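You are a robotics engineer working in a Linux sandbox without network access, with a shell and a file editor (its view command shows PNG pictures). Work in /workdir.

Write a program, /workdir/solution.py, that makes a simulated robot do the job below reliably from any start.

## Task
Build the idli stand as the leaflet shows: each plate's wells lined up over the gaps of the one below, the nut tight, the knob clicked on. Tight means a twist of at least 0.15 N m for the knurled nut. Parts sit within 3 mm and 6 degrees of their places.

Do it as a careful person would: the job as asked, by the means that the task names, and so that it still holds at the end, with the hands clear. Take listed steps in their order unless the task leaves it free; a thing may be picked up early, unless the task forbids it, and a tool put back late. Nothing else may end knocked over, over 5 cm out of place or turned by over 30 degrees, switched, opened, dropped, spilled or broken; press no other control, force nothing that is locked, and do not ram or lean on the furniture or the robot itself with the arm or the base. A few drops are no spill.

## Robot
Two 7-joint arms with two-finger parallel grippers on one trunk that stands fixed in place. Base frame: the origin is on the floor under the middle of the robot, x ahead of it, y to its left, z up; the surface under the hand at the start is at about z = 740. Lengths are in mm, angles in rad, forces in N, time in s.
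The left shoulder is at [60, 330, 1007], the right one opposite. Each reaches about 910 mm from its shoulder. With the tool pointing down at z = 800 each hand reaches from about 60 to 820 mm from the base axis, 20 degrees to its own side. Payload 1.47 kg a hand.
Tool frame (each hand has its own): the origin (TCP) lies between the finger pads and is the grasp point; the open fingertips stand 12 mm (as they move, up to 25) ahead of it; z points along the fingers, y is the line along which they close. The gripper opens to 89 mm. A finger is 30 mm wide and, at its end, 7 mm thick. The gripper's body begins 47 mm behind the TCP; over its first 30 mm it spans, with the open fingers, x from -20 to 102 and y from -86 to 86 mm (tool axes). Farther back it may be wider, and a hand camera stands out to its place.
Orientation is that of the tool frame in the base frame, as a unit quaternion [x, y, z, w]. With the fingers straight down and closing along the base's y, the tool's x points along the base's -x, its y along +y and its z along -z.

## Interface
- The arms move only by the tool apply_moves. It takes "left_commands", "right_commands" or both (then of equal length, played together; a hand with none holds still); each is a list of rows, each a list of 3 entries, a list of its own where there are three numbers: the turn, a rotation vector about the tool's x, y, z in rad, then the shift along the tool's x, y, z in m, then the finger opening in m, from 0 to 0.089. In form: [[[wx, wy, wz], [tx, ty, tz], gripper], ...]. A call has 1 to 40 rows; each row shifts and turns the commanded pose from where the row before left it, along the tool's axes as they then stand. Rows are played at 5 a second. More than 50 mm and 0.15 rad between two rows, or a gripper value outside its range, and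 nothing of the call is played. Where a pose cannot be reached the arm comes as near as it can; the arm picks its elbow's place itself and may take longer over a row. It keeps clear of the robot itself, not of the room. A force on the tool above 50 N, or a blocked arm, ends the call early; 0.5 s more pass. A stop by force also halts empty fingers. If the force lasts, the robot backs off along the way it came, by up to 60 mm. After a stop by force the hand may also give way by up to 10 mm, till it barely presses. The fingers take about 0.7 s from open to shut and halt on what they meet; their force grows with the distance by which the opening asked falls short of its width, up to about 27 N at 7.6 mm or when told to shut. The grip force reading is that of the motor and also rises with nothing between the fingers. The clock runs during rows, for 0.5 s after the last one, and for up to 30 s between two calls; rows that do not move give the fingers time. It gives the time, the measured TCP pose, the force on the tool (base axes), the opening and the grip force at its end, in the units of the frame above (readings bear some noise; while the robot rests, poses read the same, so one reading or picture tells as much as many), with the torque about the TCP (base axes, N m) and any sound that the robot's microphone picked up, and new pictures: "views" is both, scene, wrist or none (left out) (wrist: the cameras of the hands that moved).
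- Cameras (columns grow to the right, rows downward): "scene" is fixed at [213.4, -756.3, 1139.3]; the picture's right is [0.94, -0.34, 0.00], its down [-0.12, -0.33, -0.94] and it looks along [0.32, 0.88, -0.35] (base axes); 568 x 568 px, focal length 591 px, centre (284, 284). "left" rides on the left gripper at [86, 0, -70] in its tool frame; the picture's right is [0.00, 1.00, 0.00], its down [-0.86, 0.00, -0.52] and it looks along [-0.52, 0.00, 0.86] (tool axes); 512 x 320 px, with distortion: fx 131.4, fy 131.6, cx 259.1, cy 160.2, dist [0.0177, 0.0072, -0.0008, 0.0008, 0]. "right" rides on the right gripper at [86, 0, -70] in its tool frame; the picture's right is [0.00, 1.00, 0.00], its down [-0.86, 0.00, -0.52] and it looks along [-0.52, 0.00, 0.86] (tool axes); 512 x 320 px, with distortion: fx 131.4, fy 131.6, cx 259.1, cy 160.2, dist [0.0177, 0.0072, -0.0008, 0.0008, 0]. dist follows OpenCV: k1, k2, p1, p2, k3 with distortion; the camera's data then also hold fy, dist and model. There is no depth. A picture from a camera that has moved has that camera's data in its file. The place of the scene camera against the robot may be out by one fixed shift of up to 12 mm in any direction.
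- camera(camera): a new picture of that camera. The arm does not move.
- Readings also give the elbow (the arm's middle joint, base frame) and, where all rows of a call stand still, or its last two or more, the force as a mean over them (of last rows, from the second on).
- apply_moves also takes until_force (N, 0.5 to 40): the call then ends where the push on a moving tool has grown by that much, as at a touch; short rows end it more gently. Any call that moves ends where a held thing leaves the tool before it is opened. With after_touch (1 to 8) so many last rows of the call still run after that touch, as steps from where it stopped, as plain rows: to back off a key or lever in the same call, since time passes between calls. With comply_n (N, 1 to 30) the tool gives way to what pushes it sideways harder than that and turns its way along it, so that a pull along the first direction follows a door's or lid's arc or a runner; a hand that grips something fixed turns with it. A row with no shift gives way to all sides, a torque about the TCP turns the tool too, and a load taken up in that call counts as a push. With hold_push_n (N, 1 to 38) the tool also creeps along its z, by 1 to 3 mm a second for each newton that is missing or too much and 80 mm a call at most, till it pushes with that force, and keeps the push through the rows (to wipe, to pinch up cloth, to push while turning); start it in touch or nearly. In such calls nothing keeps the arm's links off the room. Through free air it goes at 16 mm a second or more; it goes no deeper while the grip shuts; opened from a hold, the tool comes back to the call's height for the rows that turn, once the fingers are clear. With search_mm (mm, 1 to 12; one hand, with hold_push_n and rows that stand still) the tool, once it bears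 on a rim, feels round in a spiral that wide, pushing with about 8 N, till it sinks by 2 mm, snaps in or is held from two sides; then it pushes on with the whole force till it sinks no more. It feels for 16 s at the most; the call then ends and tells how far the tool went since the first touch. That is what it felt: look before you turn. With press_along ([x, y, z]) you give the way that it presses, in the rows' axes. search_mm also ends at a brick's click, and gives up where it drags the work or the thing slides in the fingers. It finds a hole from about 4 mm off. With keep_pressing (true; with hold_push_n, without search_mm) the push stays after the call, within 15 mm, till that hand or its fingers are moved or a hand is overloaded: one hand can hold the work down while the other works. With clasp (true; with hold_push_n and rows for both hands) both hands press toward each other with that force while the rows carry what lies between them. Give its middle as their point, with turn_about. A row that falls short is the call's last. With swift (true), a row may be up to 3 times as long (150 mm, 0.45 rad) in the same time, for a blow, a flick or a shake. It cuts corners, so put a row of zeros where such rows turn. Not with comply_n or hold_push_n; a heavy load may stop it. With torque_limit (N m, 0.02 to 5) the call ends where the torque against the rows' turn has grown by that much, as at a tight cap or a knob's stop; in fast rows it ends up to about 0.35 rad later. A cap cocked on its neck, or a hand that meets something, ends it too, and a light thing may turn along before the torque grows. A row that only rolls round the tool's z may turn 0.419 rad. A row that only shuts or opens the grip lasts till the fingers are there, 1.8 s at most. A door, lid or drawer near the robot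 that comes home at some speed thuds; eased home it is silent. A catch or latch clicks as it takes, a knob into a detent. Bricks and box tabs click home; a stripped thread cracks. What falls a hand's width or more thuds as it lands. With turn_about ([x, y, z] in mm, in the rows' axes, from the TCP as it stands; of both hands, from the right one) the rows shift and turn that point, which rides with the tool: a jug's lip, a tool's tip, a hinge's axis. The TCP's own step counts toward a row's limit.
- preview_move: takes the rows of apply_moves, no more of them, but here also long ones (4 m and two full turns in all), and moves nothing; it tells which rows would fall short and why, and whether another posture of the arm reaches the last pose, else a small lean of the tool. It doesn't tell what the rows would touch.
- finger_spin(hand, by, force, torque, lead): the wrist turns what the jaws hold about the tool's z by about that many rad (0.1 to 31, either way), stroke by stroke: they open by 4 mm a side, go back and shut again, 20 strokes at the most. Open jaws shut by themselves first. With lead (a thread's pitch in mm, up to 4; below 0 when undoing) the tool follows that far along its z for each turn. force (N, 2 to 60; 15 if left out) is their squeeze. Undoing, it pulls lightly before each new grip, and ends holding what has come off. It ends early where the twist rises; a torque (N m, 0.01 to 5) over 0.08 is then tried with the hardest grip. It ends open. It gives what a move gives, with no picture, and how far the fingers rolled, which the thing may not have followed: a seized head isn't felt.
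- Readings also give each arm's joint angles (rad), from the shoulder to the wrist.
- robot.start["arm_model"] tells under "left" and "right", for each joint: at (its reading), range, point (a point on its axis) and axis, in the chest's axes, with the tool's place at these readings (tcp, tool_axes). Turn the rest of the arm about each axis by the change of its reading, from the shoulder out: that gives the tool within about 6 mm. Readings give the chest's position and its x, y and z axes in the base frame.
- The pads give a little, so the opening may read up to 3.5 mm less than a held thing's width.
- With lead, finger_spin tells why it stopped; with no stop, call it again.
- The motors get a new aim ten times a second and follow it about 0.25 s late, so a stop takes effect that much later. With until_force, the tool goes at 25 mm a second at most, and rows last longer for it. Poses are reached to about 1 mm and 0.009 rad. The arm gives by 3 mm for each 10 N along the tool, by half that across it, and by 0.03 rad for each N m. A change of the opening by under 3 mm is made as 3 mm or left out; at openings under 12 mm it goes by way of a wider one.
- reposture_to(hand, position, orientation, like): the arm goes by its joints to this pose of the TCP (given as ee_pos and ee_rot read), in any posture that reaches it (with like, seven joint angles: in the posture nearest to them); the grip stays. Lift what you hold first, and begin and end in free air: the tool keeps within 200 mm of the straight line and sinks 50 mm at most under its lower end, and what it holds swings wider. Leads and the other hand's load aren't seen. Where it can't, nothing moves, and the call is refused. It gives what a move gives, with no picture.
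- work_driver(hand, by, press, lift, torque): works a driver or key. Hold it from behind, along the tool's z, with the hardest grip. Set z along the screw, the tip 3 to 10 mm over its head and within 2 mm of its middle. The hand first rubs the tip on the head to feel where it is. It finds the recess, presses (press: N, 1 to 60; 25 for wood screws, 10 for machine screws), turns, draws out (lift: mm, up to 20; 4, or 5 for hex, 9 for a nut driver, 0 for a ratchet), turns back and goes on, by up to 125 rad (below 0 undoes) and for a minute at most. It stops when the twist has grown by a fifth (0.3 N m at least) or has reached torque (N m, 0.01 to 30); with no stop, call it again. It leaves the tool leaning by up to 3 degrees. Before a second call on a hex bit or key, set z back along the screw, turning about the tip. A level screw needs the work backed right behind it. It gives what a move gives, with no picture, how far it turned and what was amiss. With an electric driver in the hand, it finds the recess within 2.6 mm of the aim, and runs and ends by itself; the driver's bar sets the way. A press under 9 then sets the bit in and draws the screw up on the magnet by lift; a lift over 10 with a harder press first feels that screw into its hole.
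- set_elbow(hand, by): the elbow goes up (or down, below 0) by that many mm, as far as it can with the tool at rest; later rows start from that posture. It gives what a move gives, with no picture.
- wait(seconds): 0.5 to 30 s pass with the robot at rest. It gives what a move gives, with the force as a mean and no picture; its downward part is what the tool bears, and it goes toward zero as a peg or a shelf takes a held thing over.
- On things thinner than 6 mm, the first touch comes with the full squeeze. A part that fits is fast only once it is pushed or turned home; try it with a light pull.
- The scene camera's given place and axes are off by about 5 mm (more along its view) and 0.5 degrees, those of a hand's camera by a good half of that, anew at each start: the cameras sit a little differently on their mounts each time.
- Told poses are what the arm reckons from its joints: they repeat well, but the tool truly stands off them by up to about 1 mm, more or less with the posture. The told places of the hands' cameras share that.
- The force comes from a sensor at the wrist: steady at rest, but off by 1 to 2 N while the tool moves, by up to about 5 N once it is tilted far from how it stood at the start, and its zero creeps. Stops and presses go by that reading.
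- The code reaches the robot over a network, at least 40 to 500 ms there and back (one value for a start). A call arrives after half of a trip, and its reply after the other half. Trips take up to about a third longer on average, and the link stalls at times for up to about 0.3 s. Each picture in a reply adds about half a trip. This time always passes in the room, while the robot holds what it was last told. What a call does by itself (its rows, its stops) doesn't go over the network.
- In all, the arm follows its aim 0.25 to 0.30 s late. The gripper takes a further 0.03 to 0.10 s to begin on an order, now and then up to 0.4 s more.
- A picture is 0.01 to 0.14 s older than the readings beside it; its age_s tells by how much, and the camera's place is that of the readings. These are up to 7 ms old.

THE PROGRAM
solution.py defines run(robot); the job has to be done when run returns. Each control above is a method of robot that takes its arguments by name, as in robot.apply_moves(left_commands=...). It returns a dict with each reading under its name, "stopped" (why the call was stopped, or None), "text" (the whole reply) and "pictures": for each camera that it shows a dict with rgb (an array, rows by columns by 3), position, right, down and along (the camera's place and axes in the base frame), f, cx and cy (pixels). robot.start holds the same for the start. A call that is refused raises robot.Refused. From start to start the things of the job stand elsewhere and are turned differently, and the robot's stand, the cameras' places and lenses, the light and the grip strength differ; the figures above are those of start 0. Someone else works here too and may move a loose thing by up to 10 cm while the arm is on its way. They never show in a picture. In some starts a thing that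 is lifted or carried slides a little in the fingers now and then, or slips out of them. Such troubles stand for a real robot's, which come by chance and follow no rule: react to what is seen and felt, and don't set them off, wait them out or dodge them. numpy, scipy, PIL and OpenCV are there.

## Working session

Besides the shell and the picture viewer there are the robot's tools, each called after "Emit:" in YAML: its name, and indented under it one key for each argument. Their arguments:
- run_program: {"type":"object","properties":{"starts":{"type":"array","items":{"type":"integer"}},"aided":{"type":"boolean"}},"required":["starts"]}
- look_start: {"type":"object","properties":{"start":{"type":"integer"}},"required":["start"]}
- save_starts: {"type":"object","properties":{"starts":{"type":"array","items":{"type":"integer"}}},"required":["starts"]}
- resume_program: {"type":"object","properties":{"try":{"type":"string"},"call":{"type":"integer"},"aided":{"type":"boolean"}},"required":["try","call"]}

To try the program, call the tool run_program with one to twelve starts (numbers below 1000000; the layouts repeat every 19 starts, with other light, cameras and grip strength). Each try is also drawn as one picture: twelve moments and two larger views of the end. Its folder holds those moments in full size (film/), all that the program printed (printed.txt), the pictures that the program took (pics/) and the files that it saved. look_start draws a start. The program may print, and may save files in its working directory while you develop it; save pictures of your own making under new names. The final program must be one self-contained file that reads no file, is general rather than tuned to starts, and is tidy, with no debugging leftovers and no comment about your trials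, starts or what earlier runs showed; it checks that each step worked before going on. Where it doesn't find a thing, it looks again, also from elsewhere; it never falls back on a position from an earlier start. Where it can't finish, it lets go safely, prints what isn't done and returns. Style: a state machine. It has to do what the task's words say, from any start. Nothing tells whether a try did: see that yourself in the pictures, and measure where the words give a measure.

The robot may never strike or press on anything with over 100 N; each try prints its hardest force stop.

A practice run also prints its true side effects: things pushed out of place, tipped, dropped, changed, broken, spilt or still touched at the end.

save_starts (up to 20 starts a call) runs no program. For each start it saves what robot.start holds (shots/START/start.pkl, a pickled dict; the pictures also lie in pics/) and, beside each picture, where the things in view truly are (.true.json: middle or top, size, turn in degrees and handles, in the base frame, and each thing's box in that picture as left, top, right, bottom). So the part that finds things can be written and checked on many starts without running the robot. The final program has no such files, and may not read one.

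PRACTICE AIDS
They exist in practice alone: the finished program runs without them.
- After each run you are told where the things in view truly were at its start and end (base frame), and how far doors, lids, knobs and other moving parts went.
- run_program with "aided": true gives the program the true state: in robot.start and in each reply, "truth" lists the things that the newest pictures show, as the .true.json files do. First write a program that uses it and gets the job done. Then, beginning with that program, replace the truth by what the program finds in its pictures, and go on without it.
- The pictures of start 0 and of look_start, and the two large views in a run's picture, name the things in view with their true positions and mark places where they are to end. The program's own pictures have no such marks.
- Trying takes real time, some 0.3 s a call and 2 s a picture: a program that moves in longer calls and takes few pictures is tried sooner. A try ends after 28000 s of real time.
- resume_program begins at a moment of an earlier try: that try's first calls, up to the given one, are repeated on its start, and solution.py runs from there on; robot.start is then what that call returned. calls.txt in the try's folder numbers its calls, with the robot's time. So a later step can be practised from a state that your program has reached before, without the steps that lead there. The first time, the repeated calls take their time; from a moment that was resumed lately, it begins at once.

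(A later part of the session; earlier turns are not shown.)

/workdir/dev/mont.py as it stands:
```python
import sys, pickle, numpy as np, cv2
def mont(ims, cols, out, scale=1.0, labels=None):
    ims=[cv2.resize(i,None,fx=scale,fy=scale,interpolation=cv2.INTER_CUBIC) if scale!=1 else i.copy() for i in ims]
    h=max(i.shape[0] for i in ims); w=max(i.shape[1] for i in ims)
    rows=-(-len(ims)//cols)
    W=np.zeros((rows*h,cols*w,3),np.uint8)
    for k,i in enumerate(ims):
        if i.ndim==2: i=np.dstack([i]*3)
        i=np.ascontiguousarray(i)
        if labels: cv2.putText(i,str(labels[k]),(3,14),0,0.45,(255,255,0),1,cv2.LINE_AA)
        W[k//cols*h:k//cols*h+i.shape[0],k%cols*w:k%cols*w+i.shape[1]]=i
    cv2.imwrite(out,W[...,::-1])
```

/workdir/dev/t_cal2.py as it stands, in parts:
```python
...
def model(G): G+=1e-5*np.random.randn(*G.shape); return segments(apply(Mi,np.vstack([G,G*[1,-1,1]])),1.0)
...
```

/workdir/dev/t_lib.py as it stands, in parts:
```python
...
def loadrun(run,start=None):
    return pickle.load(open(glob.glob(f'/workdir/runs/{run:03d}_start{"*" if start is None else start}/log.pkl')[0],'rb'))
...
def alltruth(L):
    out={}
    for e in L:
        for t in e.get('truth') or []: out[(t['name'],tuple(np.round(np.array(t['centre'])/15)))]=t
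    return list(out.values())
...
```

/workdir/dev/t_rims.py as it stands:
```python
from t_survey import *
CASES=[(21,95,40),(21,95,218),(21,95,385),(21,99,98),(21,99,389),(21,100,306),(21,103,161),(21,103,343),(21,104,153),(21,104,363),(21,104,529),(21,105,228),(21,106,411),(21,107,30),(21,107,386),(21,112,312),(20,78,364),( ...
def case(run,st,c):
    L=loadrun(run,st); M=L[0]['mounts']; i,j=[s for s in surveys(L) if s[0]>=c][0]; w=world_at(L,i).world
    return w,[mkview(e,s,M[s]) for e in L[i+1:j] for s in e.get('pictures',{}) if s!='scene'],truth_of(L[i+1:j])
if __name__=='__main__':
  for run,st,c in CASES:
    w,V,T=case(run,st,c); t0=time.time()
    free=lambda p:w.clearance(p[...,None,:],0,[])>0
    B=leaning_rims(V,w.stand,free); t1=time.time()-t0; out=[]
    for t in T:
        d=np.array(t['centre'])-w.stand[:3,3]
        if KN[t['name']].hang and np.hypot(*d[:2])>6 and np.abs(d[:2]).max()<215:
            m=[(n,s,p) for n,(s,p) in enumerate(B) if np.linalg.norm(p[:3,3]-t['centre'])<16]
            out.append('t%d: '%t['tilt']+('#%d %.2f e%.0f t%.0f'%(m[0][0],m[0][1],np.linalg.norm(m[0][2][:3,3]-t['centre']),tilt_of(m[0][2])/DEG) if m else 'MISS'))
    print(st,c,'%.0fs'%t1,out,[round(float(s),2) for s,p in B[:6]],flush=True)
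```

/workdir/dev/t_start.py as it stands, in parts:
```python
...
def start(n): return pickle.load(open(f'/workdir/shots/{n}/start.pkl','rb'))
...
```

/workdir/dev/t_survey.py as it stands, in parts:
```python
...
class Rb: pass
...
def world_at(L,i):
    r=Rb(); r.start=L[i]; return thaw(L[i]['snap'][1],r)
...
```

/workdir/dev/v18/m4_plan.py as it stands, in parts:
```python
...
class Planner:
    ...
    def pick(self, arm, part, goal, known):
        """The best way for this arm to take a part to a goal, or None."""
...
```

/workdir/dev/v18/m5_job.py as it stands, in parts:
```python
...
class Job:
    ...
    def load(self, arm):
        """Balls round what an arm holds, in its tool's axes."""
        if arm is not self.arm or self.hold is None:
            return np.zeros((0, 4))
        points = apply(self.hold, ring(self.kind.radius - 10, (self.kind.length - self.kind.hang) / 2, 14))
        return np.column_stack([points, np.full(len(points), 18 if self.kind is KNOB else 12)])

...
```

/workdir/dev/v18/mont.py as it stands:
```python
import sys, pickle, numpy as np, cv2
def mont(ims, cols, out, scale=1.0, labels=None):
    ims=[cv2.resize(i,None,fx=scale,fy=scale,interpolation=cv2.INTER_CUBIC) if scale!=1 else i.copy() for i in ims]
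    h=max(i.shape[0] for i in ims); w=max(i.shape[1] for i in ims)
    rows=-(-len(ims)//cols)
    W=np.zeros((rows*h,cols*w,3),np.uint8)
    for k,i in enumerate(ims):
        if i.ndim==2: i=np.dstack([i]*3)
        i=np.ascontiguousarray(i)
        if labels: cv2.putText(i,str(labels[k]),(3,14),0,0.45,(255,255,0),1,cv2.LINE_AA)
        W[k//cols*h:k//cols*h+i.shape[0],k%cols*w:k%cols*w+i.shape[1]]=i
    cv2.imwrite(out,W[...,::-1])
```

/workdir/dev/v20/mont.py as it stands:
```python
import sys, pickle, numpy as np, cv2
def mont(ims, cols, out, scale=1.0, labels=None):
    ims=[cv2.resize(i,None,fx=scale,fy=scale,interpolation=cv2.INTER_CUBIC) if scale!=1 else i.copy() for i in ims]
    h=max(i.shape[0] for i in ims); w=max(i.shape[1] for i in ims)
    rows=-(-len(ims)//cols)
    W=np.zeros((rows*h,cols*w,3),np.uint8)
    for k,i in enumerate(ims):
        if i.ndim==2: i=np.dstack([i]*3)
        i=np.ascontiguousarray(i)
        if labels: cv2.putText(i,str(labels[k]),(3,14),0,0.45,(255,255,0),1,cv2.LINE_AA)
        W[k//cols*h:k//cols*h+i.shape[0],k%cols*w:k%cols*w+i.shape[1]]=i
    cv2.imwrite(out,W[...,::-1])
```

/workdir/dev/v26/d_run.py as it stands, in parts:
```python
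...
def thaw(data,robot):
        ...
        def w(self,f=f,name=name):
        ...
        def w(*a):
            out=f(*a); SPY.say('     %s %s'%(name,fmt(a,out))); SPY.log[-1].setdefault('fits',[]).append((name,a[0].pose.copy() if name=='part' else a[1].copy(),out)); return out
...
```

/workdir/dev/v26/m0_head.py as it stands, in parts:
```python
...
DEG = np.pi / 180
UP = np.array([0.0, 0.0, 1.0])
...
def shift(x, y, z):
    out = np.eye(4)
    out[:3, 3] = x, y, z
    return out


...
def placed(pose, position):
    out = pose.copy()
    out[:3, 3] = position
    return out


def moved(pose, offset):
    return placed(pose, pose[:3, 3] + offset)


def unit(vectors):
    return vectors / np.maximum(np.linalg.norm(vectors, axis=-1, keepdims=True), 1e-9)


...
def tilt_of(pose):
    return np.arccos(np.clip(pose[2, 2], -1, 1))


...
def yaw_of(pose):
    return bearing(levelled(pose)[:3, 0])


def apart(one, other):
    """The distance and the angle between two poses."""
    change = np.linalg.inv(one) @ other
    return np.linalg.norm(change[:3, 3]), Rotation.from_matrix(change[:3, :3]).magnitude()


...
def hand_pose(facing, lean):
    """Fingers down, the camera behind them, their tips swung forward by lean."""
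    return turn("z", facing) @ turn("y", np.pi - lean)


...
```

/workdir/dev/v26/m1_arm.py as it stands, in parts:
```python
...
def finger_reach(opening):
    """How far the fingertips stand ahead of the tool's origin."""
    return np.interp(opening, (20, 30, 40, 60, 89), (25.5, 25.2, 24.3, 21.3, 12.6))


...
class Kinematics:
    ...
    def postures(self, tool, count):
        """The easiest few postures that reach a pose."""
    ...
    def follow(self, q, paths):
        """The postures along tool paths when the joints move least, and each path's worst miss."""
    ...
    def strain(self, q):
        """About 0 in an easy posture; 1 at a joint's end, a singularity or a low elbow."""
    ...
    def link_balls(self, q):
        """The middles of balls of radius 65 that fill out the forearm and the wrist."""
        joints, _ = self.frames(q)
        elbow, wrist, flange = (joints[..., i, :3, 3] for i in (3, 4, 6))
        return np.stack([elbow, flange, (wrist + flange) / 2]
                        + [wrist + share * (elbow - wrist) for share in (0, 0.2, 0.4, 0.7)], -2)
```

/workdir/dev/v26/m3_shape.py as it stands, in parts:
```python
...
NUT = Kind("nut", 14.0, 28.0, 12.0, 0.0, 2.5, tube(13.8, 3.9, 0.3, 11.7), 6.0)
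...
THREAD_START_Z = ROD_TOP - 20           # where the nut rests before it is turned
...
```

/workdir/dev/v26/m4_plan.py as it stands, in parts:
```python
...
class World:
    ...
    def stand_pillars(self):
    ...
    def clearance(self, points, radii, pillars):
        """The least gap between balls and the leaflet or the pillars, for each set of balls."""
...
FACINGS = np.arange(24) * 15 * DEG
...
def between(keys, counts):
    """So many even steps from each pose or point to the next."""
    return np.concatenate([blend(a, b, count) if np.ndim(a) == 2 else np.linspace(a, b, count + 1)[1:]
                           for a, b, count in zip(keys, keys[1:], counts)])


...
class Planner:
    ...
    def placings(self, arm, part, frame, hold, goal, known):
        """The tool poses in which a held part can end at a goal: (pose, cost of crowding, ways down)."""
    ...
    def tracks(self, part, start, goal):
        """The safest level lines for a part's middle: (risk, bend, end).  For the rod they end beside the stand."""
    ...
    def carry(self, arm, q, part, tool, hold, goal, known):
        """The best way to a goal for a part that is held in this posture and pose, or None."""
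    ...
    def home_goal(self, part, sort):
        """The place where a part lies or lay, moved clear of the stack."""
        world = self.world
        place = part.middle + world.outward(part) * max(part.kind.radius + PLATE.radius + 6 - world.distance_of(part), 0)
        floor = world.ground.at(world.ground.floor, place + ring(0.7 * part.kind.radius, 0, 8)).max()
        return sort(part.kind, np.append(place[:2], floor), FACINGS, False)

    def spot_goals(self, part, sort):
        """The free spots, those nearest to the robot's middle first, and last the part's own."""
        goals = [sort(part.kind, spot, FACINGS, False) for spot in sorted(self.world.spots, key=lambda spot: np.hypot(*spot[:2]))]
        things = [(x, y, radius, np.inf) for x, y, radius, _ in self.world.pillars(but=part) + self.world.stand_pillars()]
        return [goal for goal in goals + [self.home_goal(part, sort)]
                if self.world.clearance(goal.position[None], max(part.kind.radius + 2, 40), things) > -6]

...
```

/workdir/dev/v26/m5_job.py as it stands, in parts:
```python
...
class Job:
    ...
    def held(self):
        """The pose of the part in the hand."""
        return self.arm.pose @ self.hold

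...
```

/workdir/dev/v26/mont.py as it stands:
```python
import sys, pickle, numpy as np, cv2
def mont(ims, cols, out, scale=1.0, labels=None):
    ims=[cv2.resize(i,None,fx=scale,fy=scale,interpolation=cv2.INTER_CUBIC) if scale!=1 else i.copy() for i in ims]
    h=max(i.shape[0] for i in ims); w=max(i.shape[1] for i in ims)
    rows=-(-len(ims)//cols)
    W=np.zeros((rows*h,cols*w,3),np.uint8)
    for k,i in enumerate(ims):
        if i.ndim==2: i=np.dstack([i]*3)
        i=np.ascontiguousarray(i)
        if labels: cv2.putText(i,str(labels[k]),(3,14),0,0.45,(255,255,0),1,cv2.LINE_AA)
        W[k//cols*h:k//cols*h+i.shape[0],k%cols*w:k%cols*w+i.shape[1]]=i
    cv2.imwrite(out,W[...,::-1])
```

```bash
cd /workdir/dev; cat t_slip.py; for r in 016 017 018 019 020 027; do for d in ../runs/${r}_start*; do [ -f $d/trace.txt ] && awk -v d=${d##*/} '/^\[/{last=$1 $4} /held \[/{ s=$0; gsub(/[\[\]]/," ",s); split(s,a," "); if (a[4]<-2.0 || a[5]>6) print d, last, $0} /left the fingers/{print d, last, $0}' $d/trace.txt; done; done | cut -c1-120 | head -90
```

```text
# slides and drops: true centre of the held thing in the facing frame, changes between pictures
from t_lib import *
n=0
for run in map(int,sys.argv[1:]):
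 for st in starts(run):
  L=loadrun(run,st); last=None; out=[]; g=0
  for i,e in enumerate(L):
    kw=e['kw']; c='left' if ('left_commands' in kw or kw.get('hand')=='left') else 'right'
    if c+'_ee_pos' not in e or not e['extra'].get('kind'): continue
    T=placed(twist(np.r_[0,0,0,Rotation.from_quat(e[c+'_ee_rot']).as_rotvec()]),e[c+'_ee_pos'])
    if e['tag']=='grasp' and 'hold' not in e and e[c+'_gripper_force']>10: T0,t0,last=T,e['clock'],None; g+=1; path=0; P=T[:3,3]; continue
    if 'hold' not in e: continue
    path+=np.linalg.norm(T[:3,3]-P); P=T[:3,3]
    w='%s%d %s dt%.0f path%.0f up%.0f'%(e['extra']['kind'][:2],e['extra']['step'],e['tag'][:3]+'/'+e['name'][:3],e['clock']-t0,path,T[2,3]-T0[2,3])
    if 'left the tool' in (e.get('stopped') or '') or e[c+'_opening']<12 and L[i-1].get(c+'_opening',0)>12: out.append('DROP c%d %s'%(e['call'],w)); continue
    if c in e.get('pictures',{}) and e.get('truth') and e[c+'_opening']>10 and e[c+'_gripper_force']>10:
        tip=apply(T,[[0,0,20]])[0]
        ts=[t for t in e['truth'] if KN.get(t['name']) and KN[t['name']].name==e['extra']['kind']]
        if not ts: continue
        t=min(ts,key=lambda t:np.linalg.norm(t['centre']-tip)); kind=KN[t['name']]
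        if np.linalg.norm(t['centre']-tip)>40: continue
        F=placed(turn('z',facing_of(T)),T[:3,3]); now=apply(np.linalg.inv(T),[t['centre']])[0]
        bel=T@e['hold']; dt=t['tilt']-tilt_of(bel)/DEG
        if last is None: last=apply(e['hold'],[[0,0,(kind.length-kind.hang)/2]])[0]+apply(np.linalg.inv(T),[T[:3,3]+UP])[0]; lt=0
        d=F[:3,:3].T@T[:3,:3]@(now-last)
        if np.linalg.norm(d)>2.6 or abs(dt-lt)>3.5: out.append('slide c%d %s %s tilt %d(%.0f)'%(e['call'],w,d.round(0),t['tilt'],tilt_of(bel)/DEG))
        last,lt=now,dt
  print(st,'grasps',g); [print('   ',o) for o in out]
017_start57 [1cpu0]      held [ 0.3 -0.1 -2.6] 10.5 deg [84.]
017_start57 [3cpu0]      held [ 2.  -0.1 -3.2] 10.4 deg [82.]
017_start57 [5cpu0]      held [-0.1 -0.1 -1.7] 10.3 deg [73.]
017_start57 [6cpu1]      held [ 0.   0.  -0.3] 6.9 deg [60.]
017_start57 [7cpu0]      held [-0.9  0.  -1. ] 9.8 deg [73.]
017_start73 [1cpu1]      held [-11.9   0.    3.4] 10.5 deg [87.]
017_start73 [2cpu1]      held [-0. -0.  0.] 8.3 deg [55.]
018_start77 [2cpu1]      held [-0.   0.  -0.2] 6.2 deg [56.]
018_start77 [4cpu1]      held [0.  0.  0.2] 6.1 deg [53.]
018_start81 [4cpu0]      held [ 0.   0.  -3.5] 2.2 deg [46.]
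018_start81 [8cpu1]      held [-0.  -0.  -0.2] 6.7 deg [62.]
018_start81 [9cpu0]      held [ 0.  -0.  -6.5] 0.0 deg [49.]
018_start82 [2cpu1]      held [ 0.  0. -0.] 6.8 deg [60.]
018_start85 [0cpu1]      held [ 0.  -0.  -0.6] 6.2 deg [61.]
018_start85 [4cpu1]      held [-0.   0.  -0.1] 6.2 deg [74.]
018_start86 [0cpu1]      held [ 0.   0.  -0.2] 6.2 deg [66.]
018_start86 [2cpu0] !! seat: the plate has left the fingers
018_start86 [2cpu1]      held [ 0.   0.  -0.1] 6.1 deg [63.]
018_start86 [2cpu1]      held [ 0.  -0.  -2.6] 0.3 deg [63.]
018_start87 [4cpu1]      held [ 0.   0.  -0.1] 6.7 deg [71.]
018_start92 [0cpu1]      held [ 0.   0.  -0.5] 6.4 deg [60.]
018_start92 [2cpu1]      held [ 0.  -0.  -0.5] 6.4 deg [61.]
018_start92 [4cpu1]      held [ 0.   0.  -0.6] 8.5 deg [63.]
018_start92 [4cpu1]      held [-2.7 -1.8 -6. ] 19.4 deg [50.]
018_start92 [4cpu1]      held [-0.   0.  -2.2] 0.3 deg [21.]
018_start92 [4cpu1]      held [0.  0.  0.1] 6.9 deg [61.]
020_start77 [1cpu0]      held [ 0.   0.  -3.4] 0.0 deg [75.]
020_start78 [4cpu0]      held [ 0.  -0.  -4.6] 1.7 deg [63.]
020_start78 [6cpu0] !! carry: the plate has left the fingers
020_start78 [10cpu0] !! carry: the hood has left the fingers
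020_start79 [6cpu1]      held [ 0.   0.  -0.2] 6.2 deg [65.]
020_start80 [1cpu0] !! seat: the spacer has left the fingers
020_start80 [2cpu1]      held [ 0.   0.  -0.1] 6.5 deg [60.]
020_start80 [4cpu0]      held [-0.9 -0.1 -3.1] 5.3 deg [67.]
020_start80 [6cpu1]      held [ 0.  -0.   0.2] 6.6 deg [62.]
020_start80 [7cpu2] !! grasp: the spacer has left the fingers
020_start81 [6cpu1]      held [-0.   0.   0.4] 6.5 deg [64.]
020_start81 [9cpu0] !! carry: the spacer has left the fingers
020_start86 [1cpu2] !! grasp: the spacer has left the fingers
020_start86 [2cpu1]      held [ 0.   0.  -0.6] 7.3 deg [65.]
020_start86 [6cpu1]      held [ 0.  -0.  -0.2] 7.3 deg [59.]
020_start86 [8cpu1]      held [-0.   0.  -0.3] 6.7 deg [51.]
020_start86 [8cpu0]      held [ 0.1 -0.  -5.6] 0.9 deg [56.]
020_start90 [8cpu1]      held [0.  0.  0.1] 7.4 deg [56.]
020_start90 [10cpu0] !! carry: the hood has left the fingers
020_start91 [4cpu1]      held [-0.   0.  -0.5] 6.1 deg [65.]
020_start91 [7cpu0]      held [ 0.   0.  -2.6] 0.0 deg [67.]
020_start92 [4cpu1]      held [-0.   0.  -0.5] 7.1 deg [57.]
020_start92 [9cpu0] !! grasp: the spacer has left the fingers
020_start92 [9cpu0]      held [ 0.  -0.  -2.5] 0.0 deg [70.]
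020_start92 [11cpu1] !! grasp: the nut has left the fingers
020_start92 [11cpu0] !! carry: the nut has left the fingers
020_start93 [0cpu1]      held [-0.  -0.  -0.4] 6.9 deg [56.]
020_start93 [6cpu1]      held [-0.  0. -0.] 6.3 deg [64.]
020_start93 [8cpu1]      held [-0.   0.  -0.6] 6.6 deg [57.]
020_start94 [9cpu0]      held [ 0.   0.  -2.3] 0.0 deg [57.]
027_start139 [6cpu0]      held [-0.6 -1.2 -4.4] 2.2 deg [70.]
027_start140 [2cpu1]      held [ 0.  -0.   0.3] 6.9 deg [56.]
027_start141 [0cpu0]      held [-0.1  0.6 -4.4] 3.0 deg [49.]
027_start141 [0cpu1] !! thread: the plate has left the fingers
027_start144 [4cpu1]      held [-0.   0.  -0.4] 6.5 deg [61.]
027_start145 [4cpu1]      held [ 0. -0. -0.] 6.1 deg [64.]
027_start149 [1cpu1] !! grasp: the spacer has left the fingers
027_start149 [5cpu1] !! grasp: the spacer has left the fingers
027_start149 [6cpu0]      held [-0.   0.  -4.1] 1.3 deg [58.]
027_start149 [6cpu0] !! seat: the plate has left the fingers
027_start149 [6cpu0]      held [-0.7  0.2  8.1] 12.2 deg [46.]
027_start149 [6cpu0]      held [ 0.3 -0.8 -5.1] 6.9 deg [56.]
027_start150 [0cpu1]      held [-0.   0.  -0.3] 6.5 deg [53.]
027_start150 [2cpu1]      held [ 0.   0.  -0.1] 6.5 deg [70.]
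027_start150 [8cpu1]      held [ 0.   0.  -0.6] 6.1 deg [51.]
027_start151 [1cpu1] !! grasp: the spacer has left the fingers
027_start151 [2cpu1]      held [-0.  -0.  -0.5] 6.4 deg [61.]
027_start151 [4cpu0]      held [ 0. -0. -4.] 1.9 deg [62.]
027_start151 [7cpu0] !! carry: the spacer has left the fingers
```

```bash
cd /workdir/dev; export OMP_NUM_THREADS=1; python3 t_slip.py 20 27 | grep -B1 -E "DROP|slide" | grep -v "^--" | cut -c1-110
```

```text
77 grasps 13
    slide c53 sp1 car/app dt8 path255 up199 [ 0.  1. -3.] tilt 2(0)
    slide c162 sp5 gra/app dt4 path54 up54 [-3. -0.  1.] tilt 0(0)
78 grasps 13
    slide c59 sp1 gra/app dt3 path55 up55 [-3.  0. -1.] tilt 1(0)
    slide c111 sp3 gra/app dt4 path55 up54 [-3. -1. -0.] tilt 0(0)
    slide c155 pl4 sea/app dt36 path635 up61 [-0. -0. -4.] tilt 0(0)
    DROP c198 pl6 car/app dt6 path203 up54
    DROP c363 ho10 car/app dt11 path381 up228
80 grasps 14
    DROP c72 sp1 sea/app dt45 path437 up138
    slide c130 sp3 gra/app dt4 path56 up56 [-3. -0.  1.] tilt 0(0)
    slide c132 sp3 car/app dt9 path260 up200 [-0. -0. -1.] tilt 4(0)
    slide c173 pl4 car/app dt11 path424 up228 [-1.  0. -4.] tilt 1(0)
    DROP c269 sp7 gra/app dt3 path56 up56
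    slide c375 sp9 gra/app dt4 path55 up55 [-2. -1. -0.] tilt 180(0)
81 grasps 14
    slide c241 sp7 gra/app dt4 path56 up56 [-2.  0.  2.] tilt 16(18)
    DROP c323 sp9 car/app dt9 path313 up153
85 grasps 13
    slide c136 sp3 gra/app dt3 path55 up55 [-3. -0. -0.] tilt 0(0)
    slide c162 pl4 gra/app dt3 path54 up54 [-3.  1. -1.] tilt 0(0)
86 grasps 13
    DROP c56 sp1 gra/app dt3 path55 up54
    slide c322 pl8 car/app dt11 path413 up229 [-0.  1. -6.] tilt 0(0)
    slide c345 sp9 gra/app dt4 path56 up56 [-0.  0.  0.] tilt 14(18)
    slide c347 sp9 car/app dt9 path302 up202 [ 0. -1.  0.] tilt 3(0)
90 grasps 11
    slide c29 pl0 gra/app dt3 path55 up55 [-3. -0. -1.] tilt 0(1)
    slide c183 sp5 gra/app dt4 path55 up54 [-3.  0. -0.] tilt 1(0)
    slide c241 sp7 gra/app dt3 path55 up55 [-3. -1. -1.] tilt 0(0)
    DROP c336 ho10 car/app dt13 path481 up230
91 grasps 13
    slide c258 sp7 gra/app dt4 path55 up55 [-3. -0.  1.] tilt 0(0)
92 grasps 16
    slide c243 pl8 gra/app dt4 path55 up54 [-3.  0. -1.] tilt 8(8)
    DROP c286 sp9 gra/app dt4 path54 up54
    slide c417 sp9 gra/app dt4 path54 up54 [-4. -1.  2.] tilt 90(23)
    slide c419 sp9 car/app dt12 path459 up205 [-0.  1. -0.] tilt 113(0)
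    slide c608 sp9 gra/app dt4 path54 up54 [1. 0. 1.] tilt 90(94)
    slide c610 sp9 car/app dt12 path416 up198 [ 0. -1. -1.] tilt 2(0)
    DROP c659 nu11 gra/app dt3 path54 up54
    DROP c702 nu11 car/app dt7 path260 up58
94 grasps 14
    slide c50 sp1 gra/app dt3 path55 up55 [-3. -0.  1.] tilt 0(0)
    slide c256 sp7 gra/app dt3 path55 up55 [-3.  1.  1.] tilt 0(0)
139 grasps 13
    slide c172 sp5 gra/app dt4 path55 up55 [-3.  0.  0.] tilt 0(0)
    slide c209 pl6 sea/app dt36 path558 up85 [-0. -0. -4.] tilt 0(0)
    slide c262 pl8 gra/app dt4 path54 up54 [-3. -0. -1.] tilt 3(4)
140 grasps 13
    slide c111 sp3 gra/app dt3 path55 up55 [-3.  0.  1.] tilt 1(0)
141 grasps 1
    slide c32 pl0 car/app dt8 path213 up199 [-1.  0. -4.] tilt 1(0)
    DROP c38 pl0 thr/app dt21 path408 up167
    DROP c42 pl0 reg/app dt28 path437 up140
    DROP c46 pl0 reg/app dt40 path566 up17
143 grasps 12
    slide c328 sp9 car/app dt8 path217 up207 [-0. -0. -1.] tilt 3(0)
144 grasps 13
    slide c439 sp9 gra/app dt4 path55 up55 [-2. -1.  1.] tilt 0(2)
    slide c441 sp9 car/app dt10 path233 up207 [ 1.  1. -0.] tilt 2(0)
145 grasps 13
    slide c28 pl0 gra/app dt4 path55 up55 [-3.  0.  0.] tilt 0(0)
    slide c53 sp1 gra/app dt4 path55 up55 [-4. -0.  1.] tilt 1(0)
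    slide c134 sp3 gra/app dt4 path55 up55 [-3. -0.  0.] tilt 0(0)
    slide c183 sp5 gra/app dt4 path55 up55 [-3.  1.  0.] tilt 1(0)
    slide c217 pl6 gra/app dt4 path54 up54 [-3.  0. -1.] tilt 0(1)
    slide c242 sp7 gra/app dt4 path55 up55 [-3.  1. -1.] tilt 0(0)
146 grasps 13
    slide c120 sp3 gra/app dt4 path54 up54 [-3.  1.  0.] tilt 0(0)
    slide c272 sp7 car/app dt8 path210 up207 [-0. -0. -0.] tilt 3(0)
    slide c458 kn12 gra/app dt4 path55 up55 [-3. -1.  1.] tilt 0(0)
147 grasps 13
    slide c86 sp1 gra/app dt4 path55 up55 [-3.  1.  2.] tilt 0(0)
    slide c162 sp3 gra/app dt4 path55 up54 [-3. -0. -0.] tilt 0(0)
    slide c226 sp5 gra/app dt4 path55 up55 [-3.  1. -0.] tilt 0(0)
149 grasps 9
    slide c28 pl0 gra/app dt4 path55 up55 [-3. -0. -1.] tilt 0(0)
    DROP c53 sp1 gra/app dt3 path53 up52
    DROP c227 sp5 gra/app dt3 path55 up55
    slide c320 pl6 car/app dt10 path287 up197 [-0.  1. -4.] tilt 1(0)
    DROP c328 pl6 sea/app dt32 path551 up96
    slide c373 pl6 sea/app dt129 path620 up82 [ 0. -1.  1.] tilt 5(0)
150 grasps 13
    slide c172 sp3 gra/app dt3 path55 up55 [-3. -0. -1.] tilt 1(0)
    slide c278 sp5 gra/app dt4 path55 up55 [-3.  0.  0.] tilt 0(0)
    slide c432 sp9 car/app dt11 path415 up201 [-0.  1. -0.] tilt 179(0)
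151 grasps 12
    DROP c53 sp1 gra/app dt3 path55 up55
    slide c116 sp1 gra/app dt3 path55 up55 [-3.  0.  0.] tilt 0(0)
    slide c235 pl4 car/app dt10 path377 up199 [-1. -0. -4.] tilt 0(0)
    slide c349 sp7 gra/app dt3 path55 up55 [-6.  0.  0.] tilt 1(0)
    DROP c350 sp7 car/app dt8 path369 up208
    slide c438 sp7 car/app dt11 path225 up204 [-1.  0.  0.] tilt 179(0)
```

```bash
cd /workdir/dev; export OMP_NUM_THREADS=1; cat > t_tmp.py <<'E'
from t_survey import *
L=loadrun(27,143); i=[k for k,e in enumerate(L) if e.get('snap',('',))[0]=='screw'][0]
job=world_at(L,i); w=job.world; print(w.stand[:3,3],[a.model.shoulder for a in job.arms])
reach=finger_reach(NUT.width)
for arm in job.arms:
  for extra in (0,10,20):
   for up in (0,8,16,24):
    tool=placed(hand_pose(0,0),w.stand[:3,3]+(THREAD_START_Z+3+reach+up)*UP+[extra,0,0])
    st=arm.model.strain; arm.model.strain=lambda q:st(q)/10
    qs=arm.model.postures(tool,1); arm.model.strain=st
    print(arm.side,extra,up,[(q.round(2),round(float(st(q)),2)) for q in qs])
E
python3 t_tmp.py; for d in ../runs/0{18,19,20,21,25,27}_start*; do [ -f $d/trace.txt ] && grep -m1 "\] survey" $d/trace.txt | awk -v d=${d##*start} '{printf "L%d:%s%s,%s ", d%19,$6,$7,""}'; done | tr ' ' '\n' | sort -V | tr '\n' ' '
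```

```text
L0:[567.4108.3], L0:[568.3109.9], L0:[569.9110.4], L1:[482.553.5], L1:[482.554.1], L1:[482.654.1], L2:[587.9218.9], L2:[590.6219.4], L3:[632.463.3], L3:[633.64.5], L3:[633.164.4], L3:[633.364.4], L4:[571.5110.9], L4:[571.9111.8], L4:[572.3111.6], L5:[432.5100.9], L5:[432.8100.7], L5:[433.1100.6], L6:[541.3145.1], L6:[541.8145.3], L6:[541.9143.2], L6:[541.9145., L7:[524.1160.7], L7:[524.2162.3], L7:[525.161.6], L8:[599.4113., L8:[599.8113.6], L8:[599.9113.7], L8:[600.5114.7], L9:[441.266.4], L9:[441.466.6], L9:[441.466.7], L10:[660.4.4], L10:[660.4.5], L10:[660.24.3], L10:[660.34.6], L10:[660.44.3], L11:[615.1107., L11:[615.5105.3], L11:[615.6106.5], L11:[616.2106.3], L12:[514.112.7], L12:[514.6113.5], L12:[515.3113.7], L12:[515.8112.3], L13:[660.5199.5], L13:[661.4200.3], L13:[661.9200.7], L13:[662.7201.3], L14:[644.1164., L14:[644.5166.1], L15:[460.1209.7], L16:[523.2110.1], L16:[524.3110.2], L16:[524.4110.1], L17:[433.1112.3], L17:[433.1112.4], L17:[433.4112.1], L17:[433.6112.1], L18:[488.63.9], L18:[489.33.5], Traceback (most recent call last):
  File "/workdir/dev/t_tmp.py", line 2, in <module>
    L=loadrun(27,143); i=[k for k,e in enumerate(L) if e.get('snap',('',))[0]=='screw'][0]
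                         ~~~~~~~~~~~~~~~~~~~~~~~~~~~~~~~~~~~~~~~~~~~~~~~~~~~~~~~~~~~~~~^^^
IndexError: list index out of range
```

```bash
cd /workdir/dev; export OMP_NUM_THREADS=1; sed -i "s/i=\[k for k,e in enumerate(L) if e.get('snap',('',))\[0\]=='screw'\]\[0\]/i=[k for k,e in enumerate(L) if 'snap' in e and e['call']>=511][0]/" t_tmp.py; python3 t_tmp.py;  grep -h -E "screw|tighten" ../runs/*_start{86,105,124,89,90,108}/trace.txt | head -20; python3 - <<'E'
import pickle,glob,numpy as np
for s in range(0,39):
    try: d=pickle.load(open(f'/workdir/shots/{s}/start.pkl','rb'))
    except: continue
    if s%19 in (10,13,14,3): print(s,d['chest position'],d['arm_model']['right']['point'][0])
E
```

```text
[661.12   5.15   0.  ] [array([  60.1,  330.2, 1007.1]), array([  60.1, -329.8, 1007.1])]
left 0 0 [(array([ 0.42,  0.87,  0.15,  0.87, -0.12,  1.41, -2.6 ]), 0.39)]
left 0 8 [(array([ 0.42,  0.87,  0.16,  0.84, -0.12,  1.44, -2.6 ]), 0.48)]
left 0 16 [(array([ 0.43,  0.88,  0.16,  0.8 , -0.12,  1.47, -2.6 ]), 0.6)]
left 0 24 [(array([ 0.43,  0.89,  0.17,  0.76, -0.13,  1.5 , -2.6 ]), 0.74)]
left 10 0 [(array([ 0.56,  0.94, -0.17,  0.74,  0.14,  1.47, -2.7 ]), 0.86)]
left 10 8 [(array([ 0.56,  0.96, -0.18,  0.69,  0.15,  1.5 , -2.7 ]), 1.06)]
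left 10 16 [(array([ 0.55,  0.97, -0.19,  0.64,  0.16,  1.54, -2.7 ]), 1.35)]
left 10 24 [(array([ 0.55,  1.  , -0.21,  0.57,  0.17,  1.58, -2.7 ]), 1.8)]
left 20 0 [(array([ 0.53,  1.08, -0.19,  0.48,  0.17,  1.58, -2.7 ]), 2.39)]
left 20 8 []
left 20 16 []
left 20 24 []
right 0 0 [(array([ 0.46,  0.9 ,  0.11,  0.8 , -0.09,  1.44, -2.6 ]), 0.59)]
right 0 8 [(array([ 0.46,  0.91,  0.12,  0.77, -0.09,  1.47, -2.6 ]), 0.73)]
right 0 16 [(array([ 0.46,  0.92,  0.12,  0.73, -0.1 ,  1.5 , -2.6 ]), 0.9)]
right 0 24 [(array([ 0.46,  0.94,  0.13,  0.68, -0.1 ,  1.53, -2.6 ]), 1.15)]
right 10 0 [(array([ 0.45,  1.  ,  0.16,  0.64, -0.13,  1.51, -2.6 ]), 1.35)]
right 10 8 [(array([ 0.45,  1.02,  0.17,  0.57, -0.15,  1.55, -2.6 ]), 1.76)]
right 10 16 [(array([ 0.45,  1.08,  0.21,  0.44, -0.18,  1.63, -2.6 ]), 2.75)]
right 10 24 []
right 20 0 []
right 20 8 []
right 20 16 []
right 20 24 []
!! screw: no arm reaches the nut from above
!! screw: no arm reaches the nut from above
!! screw: no arm reaches the nut from above
!! screw: no arm reaches the nut from above
!! screw: no arm reaches the nut from above
!! screw: no arm reaches the nut from above
!! screw: no arm reaches the nut from above
!! screw: no arm reaches the nut from above
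!! Not done: tightening the nut, knob (step 13)
[12 t1102 c442 cpu0] screw [661.2 201.  927.9] the twist at the wrist rose to the torque asked for
[12 t1120 c455 cpu0] tighten [661.1 201.2 925.1] None
3 [0.1, 0.2, 1007.1] [60.0, -330.0, 0.0]
10 [-0.1, -0.1, 1007.0] [60.0, -330.0, 0.0]
13 [0.0, 0.2, 1007.0] [60.0, -330.0, 0.0]
14 [0.0, 0.1, 1006.7] [60.0, -330.0, 0.0]
22 [0.1, -0.1, 1007.0] [60.0, -330.0, 0.0]
29 [-0.0, 0.1, 1007.0] [60.0, -330.0, 0.0]
32 [0.1, -0.1, 1007.0] [60.0, -330.0, 0.0]
33 [-0.2, -0.1, 1007.0] [60.0, -330.0, 0.0]
```

```bash
cd /workdir/dev; export OMP_NUM_THREADS=1; cat > t_tmp.py <<'E'
from t_survey import *
L=loadrun(27,143); i=[k for k,e in enumerate(L) if 'snap' in e and e['call']>=511][0]
job=world_at(L,i); w=job.world; print(w.stand[:3,3],w.leaflet[:3,3],yaw_of(w.leaflet))
reach=finger_reach(NUT.width); pl=job.planner
arm=job.arms[0]
for facing in FACINGS[::2]:
    tool=placed(hand_pose(facing,0),w.stand[:3,3]+(THREAD_START_Z+3+reach)*UP)
    inward = unit((arm.model.shoulder - tool[:3, 3]) * [1, 1, 0])
    path = [moved(tool, 75 * UP + 70 * inward), moved(tool, 24 * UP), tool]
    ends=arm.model.postures(tool,3)
    if not ends: continue
    keys = [path[-1], *path[::-1]]
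    back = between(keys, [int(apart(a, b)[0] / 90) + 1 for a, b in zip(keys, keys[1:])])
    track,miss=arm.model.follow(np.array(ends),np.array([back]*len(ends)))
    print(round(facing/DEG),miss.round(4),arm.model.strain(track)[0],w.clearance(arm.model.link_balls(track),65,w.stand_pillars())[0], len(pl.postures(arm,path)))
E
python3 t_tmp.py
```

```text
[661.12   5.15   0.  ] [807.5 -57.5 743. ] 0.0
0 [0.02 0.03 0.02] [0.39 0.74 0.02] [35. 35. 35.] 0
30 [0.01 0.02 0.03] [0.39 0.73 0.01] [35. 35. 35.] 0
60 [0.01 0.02 0.02] [0.38 0.73 0.01] [35. 35. 35.] 0
90 [0.01 0.02 0.03] [0.39 0.73 0.01] [35. 35. 35.] 0
120 [0.02 0.02 0.03] [0.39 0.74 0.01] [35. 35. 35.] 0
150 [0.01 0.02 0.03] [0.39 0.74 0.01] [35. 35. 35.] 0
180 [0.01 0.02 0.02] [0.38 0.73 0.01] [35. 35. 35.] 0
210 [0.01 0.02 0.03] [0.39 0.73 0.01] [35. 35. 35.] 0
240 [0.01 0.02 0.03] [0.39 0.74 0.01] [35. 35. 35.] 0
270 [0.01 0.02 0.03] [0.39 0.74 0.01] [35. 35. 35.] 0
300 [0.01 0.02 0.02] [0.38 0.73 0.02] [35. 35. 35.] 0
```

```bash
cd /workdir/dev; sed -n '/^\[11 t837/,/^\[12/p' ../runs/027_start143/trace.txt | grep -v "stand \[" | cut -c1-150 | head -40; cat t_part.py t_why.py
```

```text
[11 t837 c372 cpu0] release 
[11 t837 c372 cpu1] choose nut right [ 850.9 -344.3  746. ] cost 0.17 STAGE
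     part [ 849.3 -340.2  737.2] tilt 14 [84. 71.]
[11 t851 c379 cpu1] approach 
!! choose: no nut is in sight and in reach
[11 t851 c379 cpu0] recover 
[11 t935 c430 cpu2] survey [660.    5.3] n(848,-344) k(738,-374)
[11 t935 c430 cpu1] choose nut right [ 848. -344.  746.] cost 0.18 STAGE
     part [ 850.1 -340.   735.8] tilt 15 [83. 70.]
[11 t947 c435 cpu1] approach 
!! choose: no nut is in sight and in reach
[11 t947 c435 cpu0] recover 
[11 t1030 c485 cpu2] survey [660.    5.4] k(737,-375) n(850,-343)
[11 t1030 c485 cpu0] choose nut right [ 849.7 -343.2  746. ] cost 1.90 
     part [ 849.9 -343.7  739.1] tilt 0 [67. 71.]
     part [ 849.8 -343.7  739.3] tilt 0 [67. 70. 69.]
[11 t1049 c493 cpu4] approach 
     held [ 0.   0.  -0.3] 0.0 deg [76.]
[11 t1060 c498 cpu0] grasp open 28.0
     held [0.  0.  0.5] 0.0 deg [74.]
     held [-0.   0.  -0.4] 0.0 deg [80.]
[11 t1071 c501 cpu0] carry 
     feel False [661.    4.4 917.2] dF [0.  0.1 0.1]
[11 t1081 c506 cpu0] thread [661.    4.4 917.2] 
     feel False [661.4   4.4 910.4] dF [0.1 0.1 0.2]
     feel False [661.    5.2 910.4] dF [-0.4 -0.2 -0.3]
     feel True [661.1   5.1 903.5] dF [0.2 0.1 0.5]
[11 t1086 c509 cpu0] seat [661.1   5.1 903.5] 
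[12 t1090 c511 cpu0] release 
# t_part.py run start call [run start call...] : the close fits at a call
from t_lib import *
a=list(map(int,sys.argv[1:])); ims=[];lab=[]
for run,st,c in zip(a[::3],a[1::3],a[2::3]):
    L=loadrun(run,st); M=L[0]['mounts']
    i=next(i for i in range(c,len(L)) if any(f[0]=='part' for f in L[i].get('fits',[])))
    _,guess,(P,sh)=[f for f in L[i]['fits'] if f[0]=='part'][0]; kind={k.name:k for k in STEPS}[L[i]['extra']['kind']]
    for e in [e for e in L[max(i-6,0):i+1] if e.get('pictures') and e['tag']=='approach'][-2:]:
        s=list(e['pictures'])[0]; v=mkview(e,s,M[s]); pts,_=kind.shape(apply(np.linalg.inv(P),[v.eye])[0])
        v.raw=(v.raw*(0.75+0.25*v.open[...,None])).astype(np.uint8)
        ims.append(zoom(v,apply(P,pts),Part(kind,guess).middle,*((90,2) if kind.hang else (30,6)))); lab.append('%d %d'%(st,e['call']))
mont(ims,4,'/tmp/m.png',labels=lab,scale=0.8)
# t_why.py run start call x y : why no grasp
from t_rims import *
run,st,c,x,y=map(int,sys.argv[1:6]); L=loadrun(run,st); e=[e for e in L if e['call']>=c and 'snap' in e and e['snap'][0] in('choose','recover')][0]
r=Rb(); r.start=e; job=thaw(e['snap'][1],r); w=job.world; pl=job.planner
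p=min(w.parts,key=lambda p:np.hypot(p.middle[0]-x,p.middle[1]-y)); print(e['call'],p.kind.name,p.middle,tilt_of(p.pose)/DEG,p.blocked,p.doubt,'leaflet',w.leaflet[:3,3],yaw_of(w.leaflet)/DEG,'stand',w.stand[:2,3],w.top_disc)
for goal in [pl.rod_goal(p.kind)]+pl.spot_goals(p,Goal)[:1]:
  for arm in job.arms:
    out=[]
    for frame,tool,style in goal.grasps(p,w.distance_of(p)<p.kind.radius+110):
        g=frame@tool; h=np.linalg.inv(tool); cst,sk=min((style+pl.grasp_cost(arm,p,goal,g,h,s),s) for s in (0,40,-40)); out.append((cst,sk,g,h,frame))
    out.sort(key=lambda o:o[0])
    for cst,sk,g,h,frame in out[:4]:
        ps=pl.postures(arm,way_in(goal.ready(g,h),sk,arm.model.shoulder)+[g]); print(goal.on_rod,arm.side,'%.2f'%cst,sk,g[:3,2],g[:3,1],'post',['%.2f'%q[0] for q in ps],'plac',len(pl.placings(arm,p,frame,h,goal,{})))
    print('picks',len(pl.picks(arm,p,goal,{})), 'tracks',len(pl.tracks(p,p.middle+55*UP,goal)))
from t_choose import show
print(show(pl.choose(p.kind,job.arm)))
goal=pl.rod_goal(p.kind)
for arm in job.arms:
  for guess,pick in sorted(pl.picks(arm,p,goal,{}),key=lambda g:g[0]+g[1].cost)[:3]:
    c=pl.carry(arm,pick.postures[1],p,moved(pick.grasp,w.way_out(p)+55*UP),goal.settled(pick.hold),goal,{}); print(arm.side,'%.2f %.2f'%(guess,pick.cost),c and c.cost)
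print(np.linalg.norm(p.middle-job.arms[0].model.shoulder))
```

```bash
cd /workdir/dev; export OMP_NUM_THREADS=1; python3 t_part.py 27 143 373 27 143 431; cat t_small.py; python3 - <<'E'
from t_lib import *
L=loadrun(27,143)
print([t for t in L[379]['truth'] if 'nut' in t['name']])
E
```

```text
# refits all first close looks at small parts of some runs and compares with the truth
from t_lib import *
bad=0;n=0;t0=time.time()
for run in map(int,sys.argv[1:]):
  for st in starts(run):
    L=loadrun(run,st); M=L[0]['mounts']; prev=None
    for i,e in enumerate(L):
      for f in e.get('fits',[]):
        if f[0]!='part' or e['extra']['kind'] in('plate','hood') or tilt_of(f[1])>0 or not L[i-1].get('pictures') or L[i-2].get('pictures') and L[i-2]['tag']=='approach': continue
        kind={k.name:k for k in STEPS}[e['extra']['kind']]; V=[mkview(x,list(x['pictures'])[0],M[list(x['pictures'])[0]]) for x in L[i-1:i+1]]
        ts=[t for x in L[i-1:i+1] for t in x.get('truth') or [] if KN.get(t['name']) is kind]
        if not ts: continue
        t=min(ts,key=lambda t:np.linalg.norm(t['centre']-f[1][:3,3]))
        P,sh=measure_part(Part(kind,f[1]),V); d=Part(kind,P).middle-t['centre']; tl=tilt_of(P)/DEG; tt=min(t['tilt'],180-t['tilt']); n+=1
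        if np.linalg.norm(d+[0,0,1])>2.5 or abs(min(tl,180-tl)-tt)>6 or sh.mean()<.55 or tt>30: print(run,st,e['call'],kind.name,'guess',(Part(kind,f[1]).middle-t['centre']).round(),'err',d.round(1),'tilt %.0f/%d'%(tl,t['tilt']),(100*sh).round())
print(n,'fits %.1fs each'%((time.time()-t0)/n))
[{'name': 'knurled nut', 'centre': [849.0, -344.0, 746.0], 'size': [28.0, 28.0, 12.0], 'yaw': -110.0, 'tilt': 0, 'foot_top_z': [740.0, 752.0]}]
```

View /tmp/m.png

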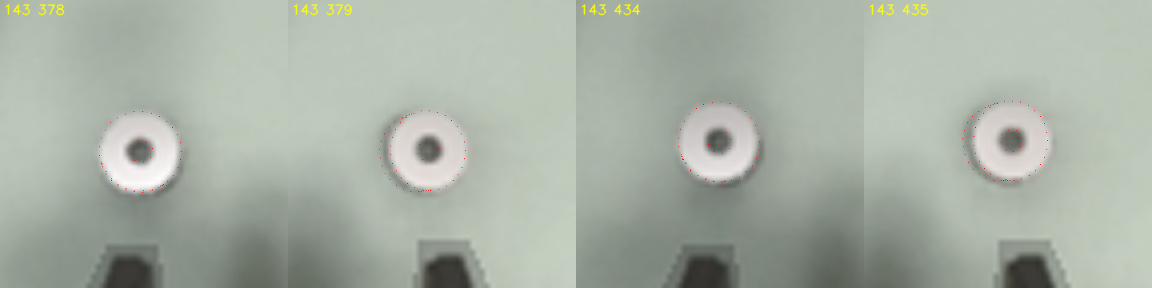

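```bash
cd /workdir/dev; export OMP_NUM_THREADS=1; sed -n '/^\[7 t7/,$p' ../runs/027_start151/trace.txt | grep -E "survey|choose|part|!!" | cut -c1-170 | head -30; python3 - <<'E'
from t_lib import *
L=loadrun(27,151)
for t in alltruth(L[480:]): print(t['name'],t['centre'],t.get('tilt'),t.get('yaw'), t.get('size'))
E
```

```text
[7 t721 c338 cpu2] choose spacer left [572.4 404.8 755.5] cost 0.61 
     part [574.2 403.5 747.7] tilt 0 [83. 82.]
     part [574.2 403.6 747.8] tilt 0 [82. 81. 87.]
!! carry: the spacer has left the fingers
[7 t823 c400 cpu4] survey [488.4   3.5] h(547,-255) p(341,423) s(515,-123) s(557,33) n(595,-130) k(599,-390)
[7 t823 c400 cpu8] choose spacer right [ 514.9 -122.5  755.5] cost 0.58 
     part [ 520.2 -123.1  757.2] tilt 88 [77. 85.]
[7 t844 c406 cpu8] choose spacer right [ 513.8 -122.   757.4] cost 1.46 STAGE
     part [ 520.4 -124.8  756.2] tilt 89 [81. 83.]
     part [ 520.6 -125.2  756.4] tilt 91 [80. 83. 74.]
[7 t888 c424 cpu6] choose spacer right [ 399.7 -172.8  756.6] cost 1.01 
     part [ 393.  -169.2  756.4] tilt 93 [82. 79.]
     part [ 392.9 -169.   755.8] tilt 91 [82. 79. 73.]
[8 t951 c449 cpu1] choose plate left [341.3 423.2 761.2] cost 0.94 
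     part [341.  421.8 756.1] tilt 6 [86. 82.]
     part [341.1 421.9 756.2] tilt 6 [86. 81. 82.]
!! choose: no spacer is in sight and in reach
[9 t1087 c525 cpu4] survey [487.6   3. ] h(547,-253) s(560,30) n(595,-128) k(599,-388)
!! choose: no spacer is in sight and in reach
[9 t1174 c576 cpu4] survey [487.7   3. ] h(548,-254) s(557,30) n(595,-130) k(598,-381)
!! choose: no spacer is in sight and in reach
[9 t1264 c628 cpu4] survey [487.7   3.1] h(548,-254) s(560,29) n(595,-130) k(597,-379)
!! choose: no spacer is in sight and in reach
[9 t1338 c673 cpu4] survey [488.    3.1] h(547,-253) s(557,32) n(595,-130) k(599,-388)
!! choose: no spacer is in sight and in reach
[9 t1426 c723 cpu4] survey [487.6   3.1] h(547,-253) s(560,30) n(595,-130) k(598,-381)
!! choose: no spacer is in sight and in reach
[9 t1514 c775 cpu4] survey [487.4   2.9] h(548,-254) s(557,30) n(595,-130) k(597,-379)
!! choose: no spacer is in sight and in reach
[9 t1589 c820 cpu4] survey [487.8   3. ] h(547,-254) s(560,30) n(595,-130) k(599,-388)
idli stand foot [488.0, 4.0, 832.0] 0 106.0 [116.0, 116.0, 184.0]
idli plate [487.0, 4.0, 863.0] 0 59.0 [142.0, 142.0, 20.0]
brass spacer [563.0, 33.0, 749.0] 90 -98.0 [20.0, 20.0, 13.0]
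idli plate [488.0, 4.0, 791.0] 0 120.0 [142.0, 142.0, 20.0]
brass spacer [488.0, 4.0, 783.0] 0 96.0 [20.0, 20.0, 13.0]
idli plate [488.0, 4.0, 839.0] 0 119.0 [142.0, 142.0, 20.0]
brass spacer [488.0, 4.0, 807.0] 0 -137.0 [20.0, 20.0, 13.0]
idli plate [488.0, 4.0, 767.0] 0 179.0 [142.0, 142.0, 20.0]
brass spacer [487.0, 4.0, 855.0] 180 37.0 [20.0, 20.0, 13.0]
idli plate [488.0, 4.0, 815.0] 0 179.0 [142.0, 142.0, 20.0]
brass spacer [487.0, 4.0, 831.0] 0 152.0 [20.0, 20.0, 13.0]
drip hood [547.0, -254.0, 759.0] 0 90.0 [142.0, 142.0, 20.0]
knurled nut [595.0, -128.0, 755.0] 0 90.0 [28.0, 28.0, 12.0]
black lifting knob [597.0, -379.0, 764.0] 0 90.0 [34.0, 34.0, 31.0]
plate board [470.0, 275.0, 749.0] 0 -90.0 [325.0, 310.0, 18.0]
idli stand leaflet [751.0, 12.0, 873.0] 0 -92.0 [420.0, 193.0, 265.0]
red napkin [628.0, 577.0, 755.0] None None None
hood board [471.0, -253.0, 749.0] 0 -90.0 [325.0, 310.0, 18.0]
```

```bash
cd /workdir/dev; export OMP_NUM_THREADS=1; cat > t_tmp.py <<'E'
from t_survey import *
L=loadrun(27,149); e=[e for e in L if 'snap' in e and e['call']>=397][0]
r=Rb(); r.start=e; job=thaw(e['snap'][1],r); w=job.world; pl=job.planner; arm=job.arm; part=job.pick.part
print(e['call'],e['snap'][0],job.held[:3,3],tilt_of(job.held)/DEG,'\n',job.hold,'\n',job.pick.hold)
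for g in pl.spot_goals(part,Goal)+[pl.home_goal(part,Goal)]:
    P=pl.placings(arm,part,job.held,job.hold,g,{}); T=pl.tracks(part,(job.held@shift(0,0,5.5))[:3,3],g)
    print(g.position,len(P),len(T),[round(p[1],2) for p in P][:5], pl.carry(arm,arm.joints,part,arm.aim,job.hold,g,{}))
E
python3 t_tmp.py
```

```text
397 set_down [529.21 109.26 952.81] 0.1266485480023272 
 [[ 0.02 -0.62 -0.79 17.43]
 [-0.96 -0.23  0.16 -2.05]
 [-0.28  0.75 -0.6  26.19]
 [ 0.    0.    0.    1.  ]] 
 [[ 0.77 -0.21 -0.6  16.06]
 [-0.26 -0.97 -0.   -0.  ]
 [-0.58  0.16 -0.8  28.49]
 [ 0.    0.    0.    1.  ]]
[391.9  -67.84 748.06] 10 4 [np.float64(0.04), np.float64(0.04), np.float64(0.04), np.float64(0.04), np.float64(0.04)] None
[ 378.8  -252.71  748.14] 4 4 [np.float64(0.04), np.float64(0.04), np.float64(0.04), np.float64(0.04)] None
[385.02 427.03 748.04] 10 4 [np.float64(0.04), np.float64(0.04), np.float64(0.04), np.float64(0.04), np.float64(0.04)] None
[385.02 427.03 740.  ] 0 4 [] None
[385.02 427.03 740.  ] 0 4 [] None
```

```bash
cd /workdir/dev; export OMP_NUM_THREADS=1; cat >> t_tmp.py <<'E'
import t_lib
ef=pl.efforts
def e2(arm,s,p):
    o=ef(arm,s,p)
    if np.shape(p)[1]>15:
        tr,miss=arm.model.follow(np.array(s),np.array(p)); print('eff',o[0].min(),miss.min(),arm.model.strain(tr).max(1).min(), arm.model.strain(tr)[0,0],arm.joints)
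    return o
pl.efforts=e2
for g in pl.spot_goals(part,Goal)[:3]:
    print([round(t[0],2) for t in pl.tracks(part,(job.held@shift(0,0,5.5))[:3,3],g)],pl.carry(arm,arm.joints,part,arm.aim,job.hold,g,{}))
E
python3 t_tmp.py | tail -12
```

```text
[385.02 427.03 748.04] 10 4 [np.float64(0.04), np.float64(0.04), np.float64(0.04), np.float64(0.04), np.float64(0.04)] None
[385.02 427.03 740.  ] 0 4 [] None
[385.02 427.03 740.  ] 0 4 [] None
eff inf 0.0019651944053740767 1.6190502683596657 1.6190502683596657 [0.05 1.04 0.4  0.62 0.3  2.23 0.65]
eff inf 0.5338144634925707 2.3254321332158607 2.3254321332158607 [0.05 1.04 0.4  0.62 0.3  2.23 0.65]
[np.float64(0.53), np.float64(0.58), np.float64(0.61), np.float64(0.62)] None
eff inf 0.029877543592435624 1.6190502683596657 1.6190502683596657 [0.05 1.04 0.4  0.62 0.3  2.23 0.65]
eff inf 0.5338144634925707 2.3254321332158607 2.3254321332158607 [0.05 1.04 0.4  0.62 0.3  2.23 0.65]
[np.float64(0.66), np.float64(0.69), np.float64(0.99), np.float64(1.2)] None
eff inf 0.001281111947378597 1.6190502683596657 1.6190502683596657 [0.05 1.04 0.4  0.62 0.3  2.23 0.65]
eff inf 0.5338144634925707 2.3254321332158607 2.3254321332158607 [0.05 1.04 0.4  0.62 0.3  2.23 0.65]
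[np.float64(0.59), np.float64(0.6), np.float64(0.65), np.float64(0.77)] None
```

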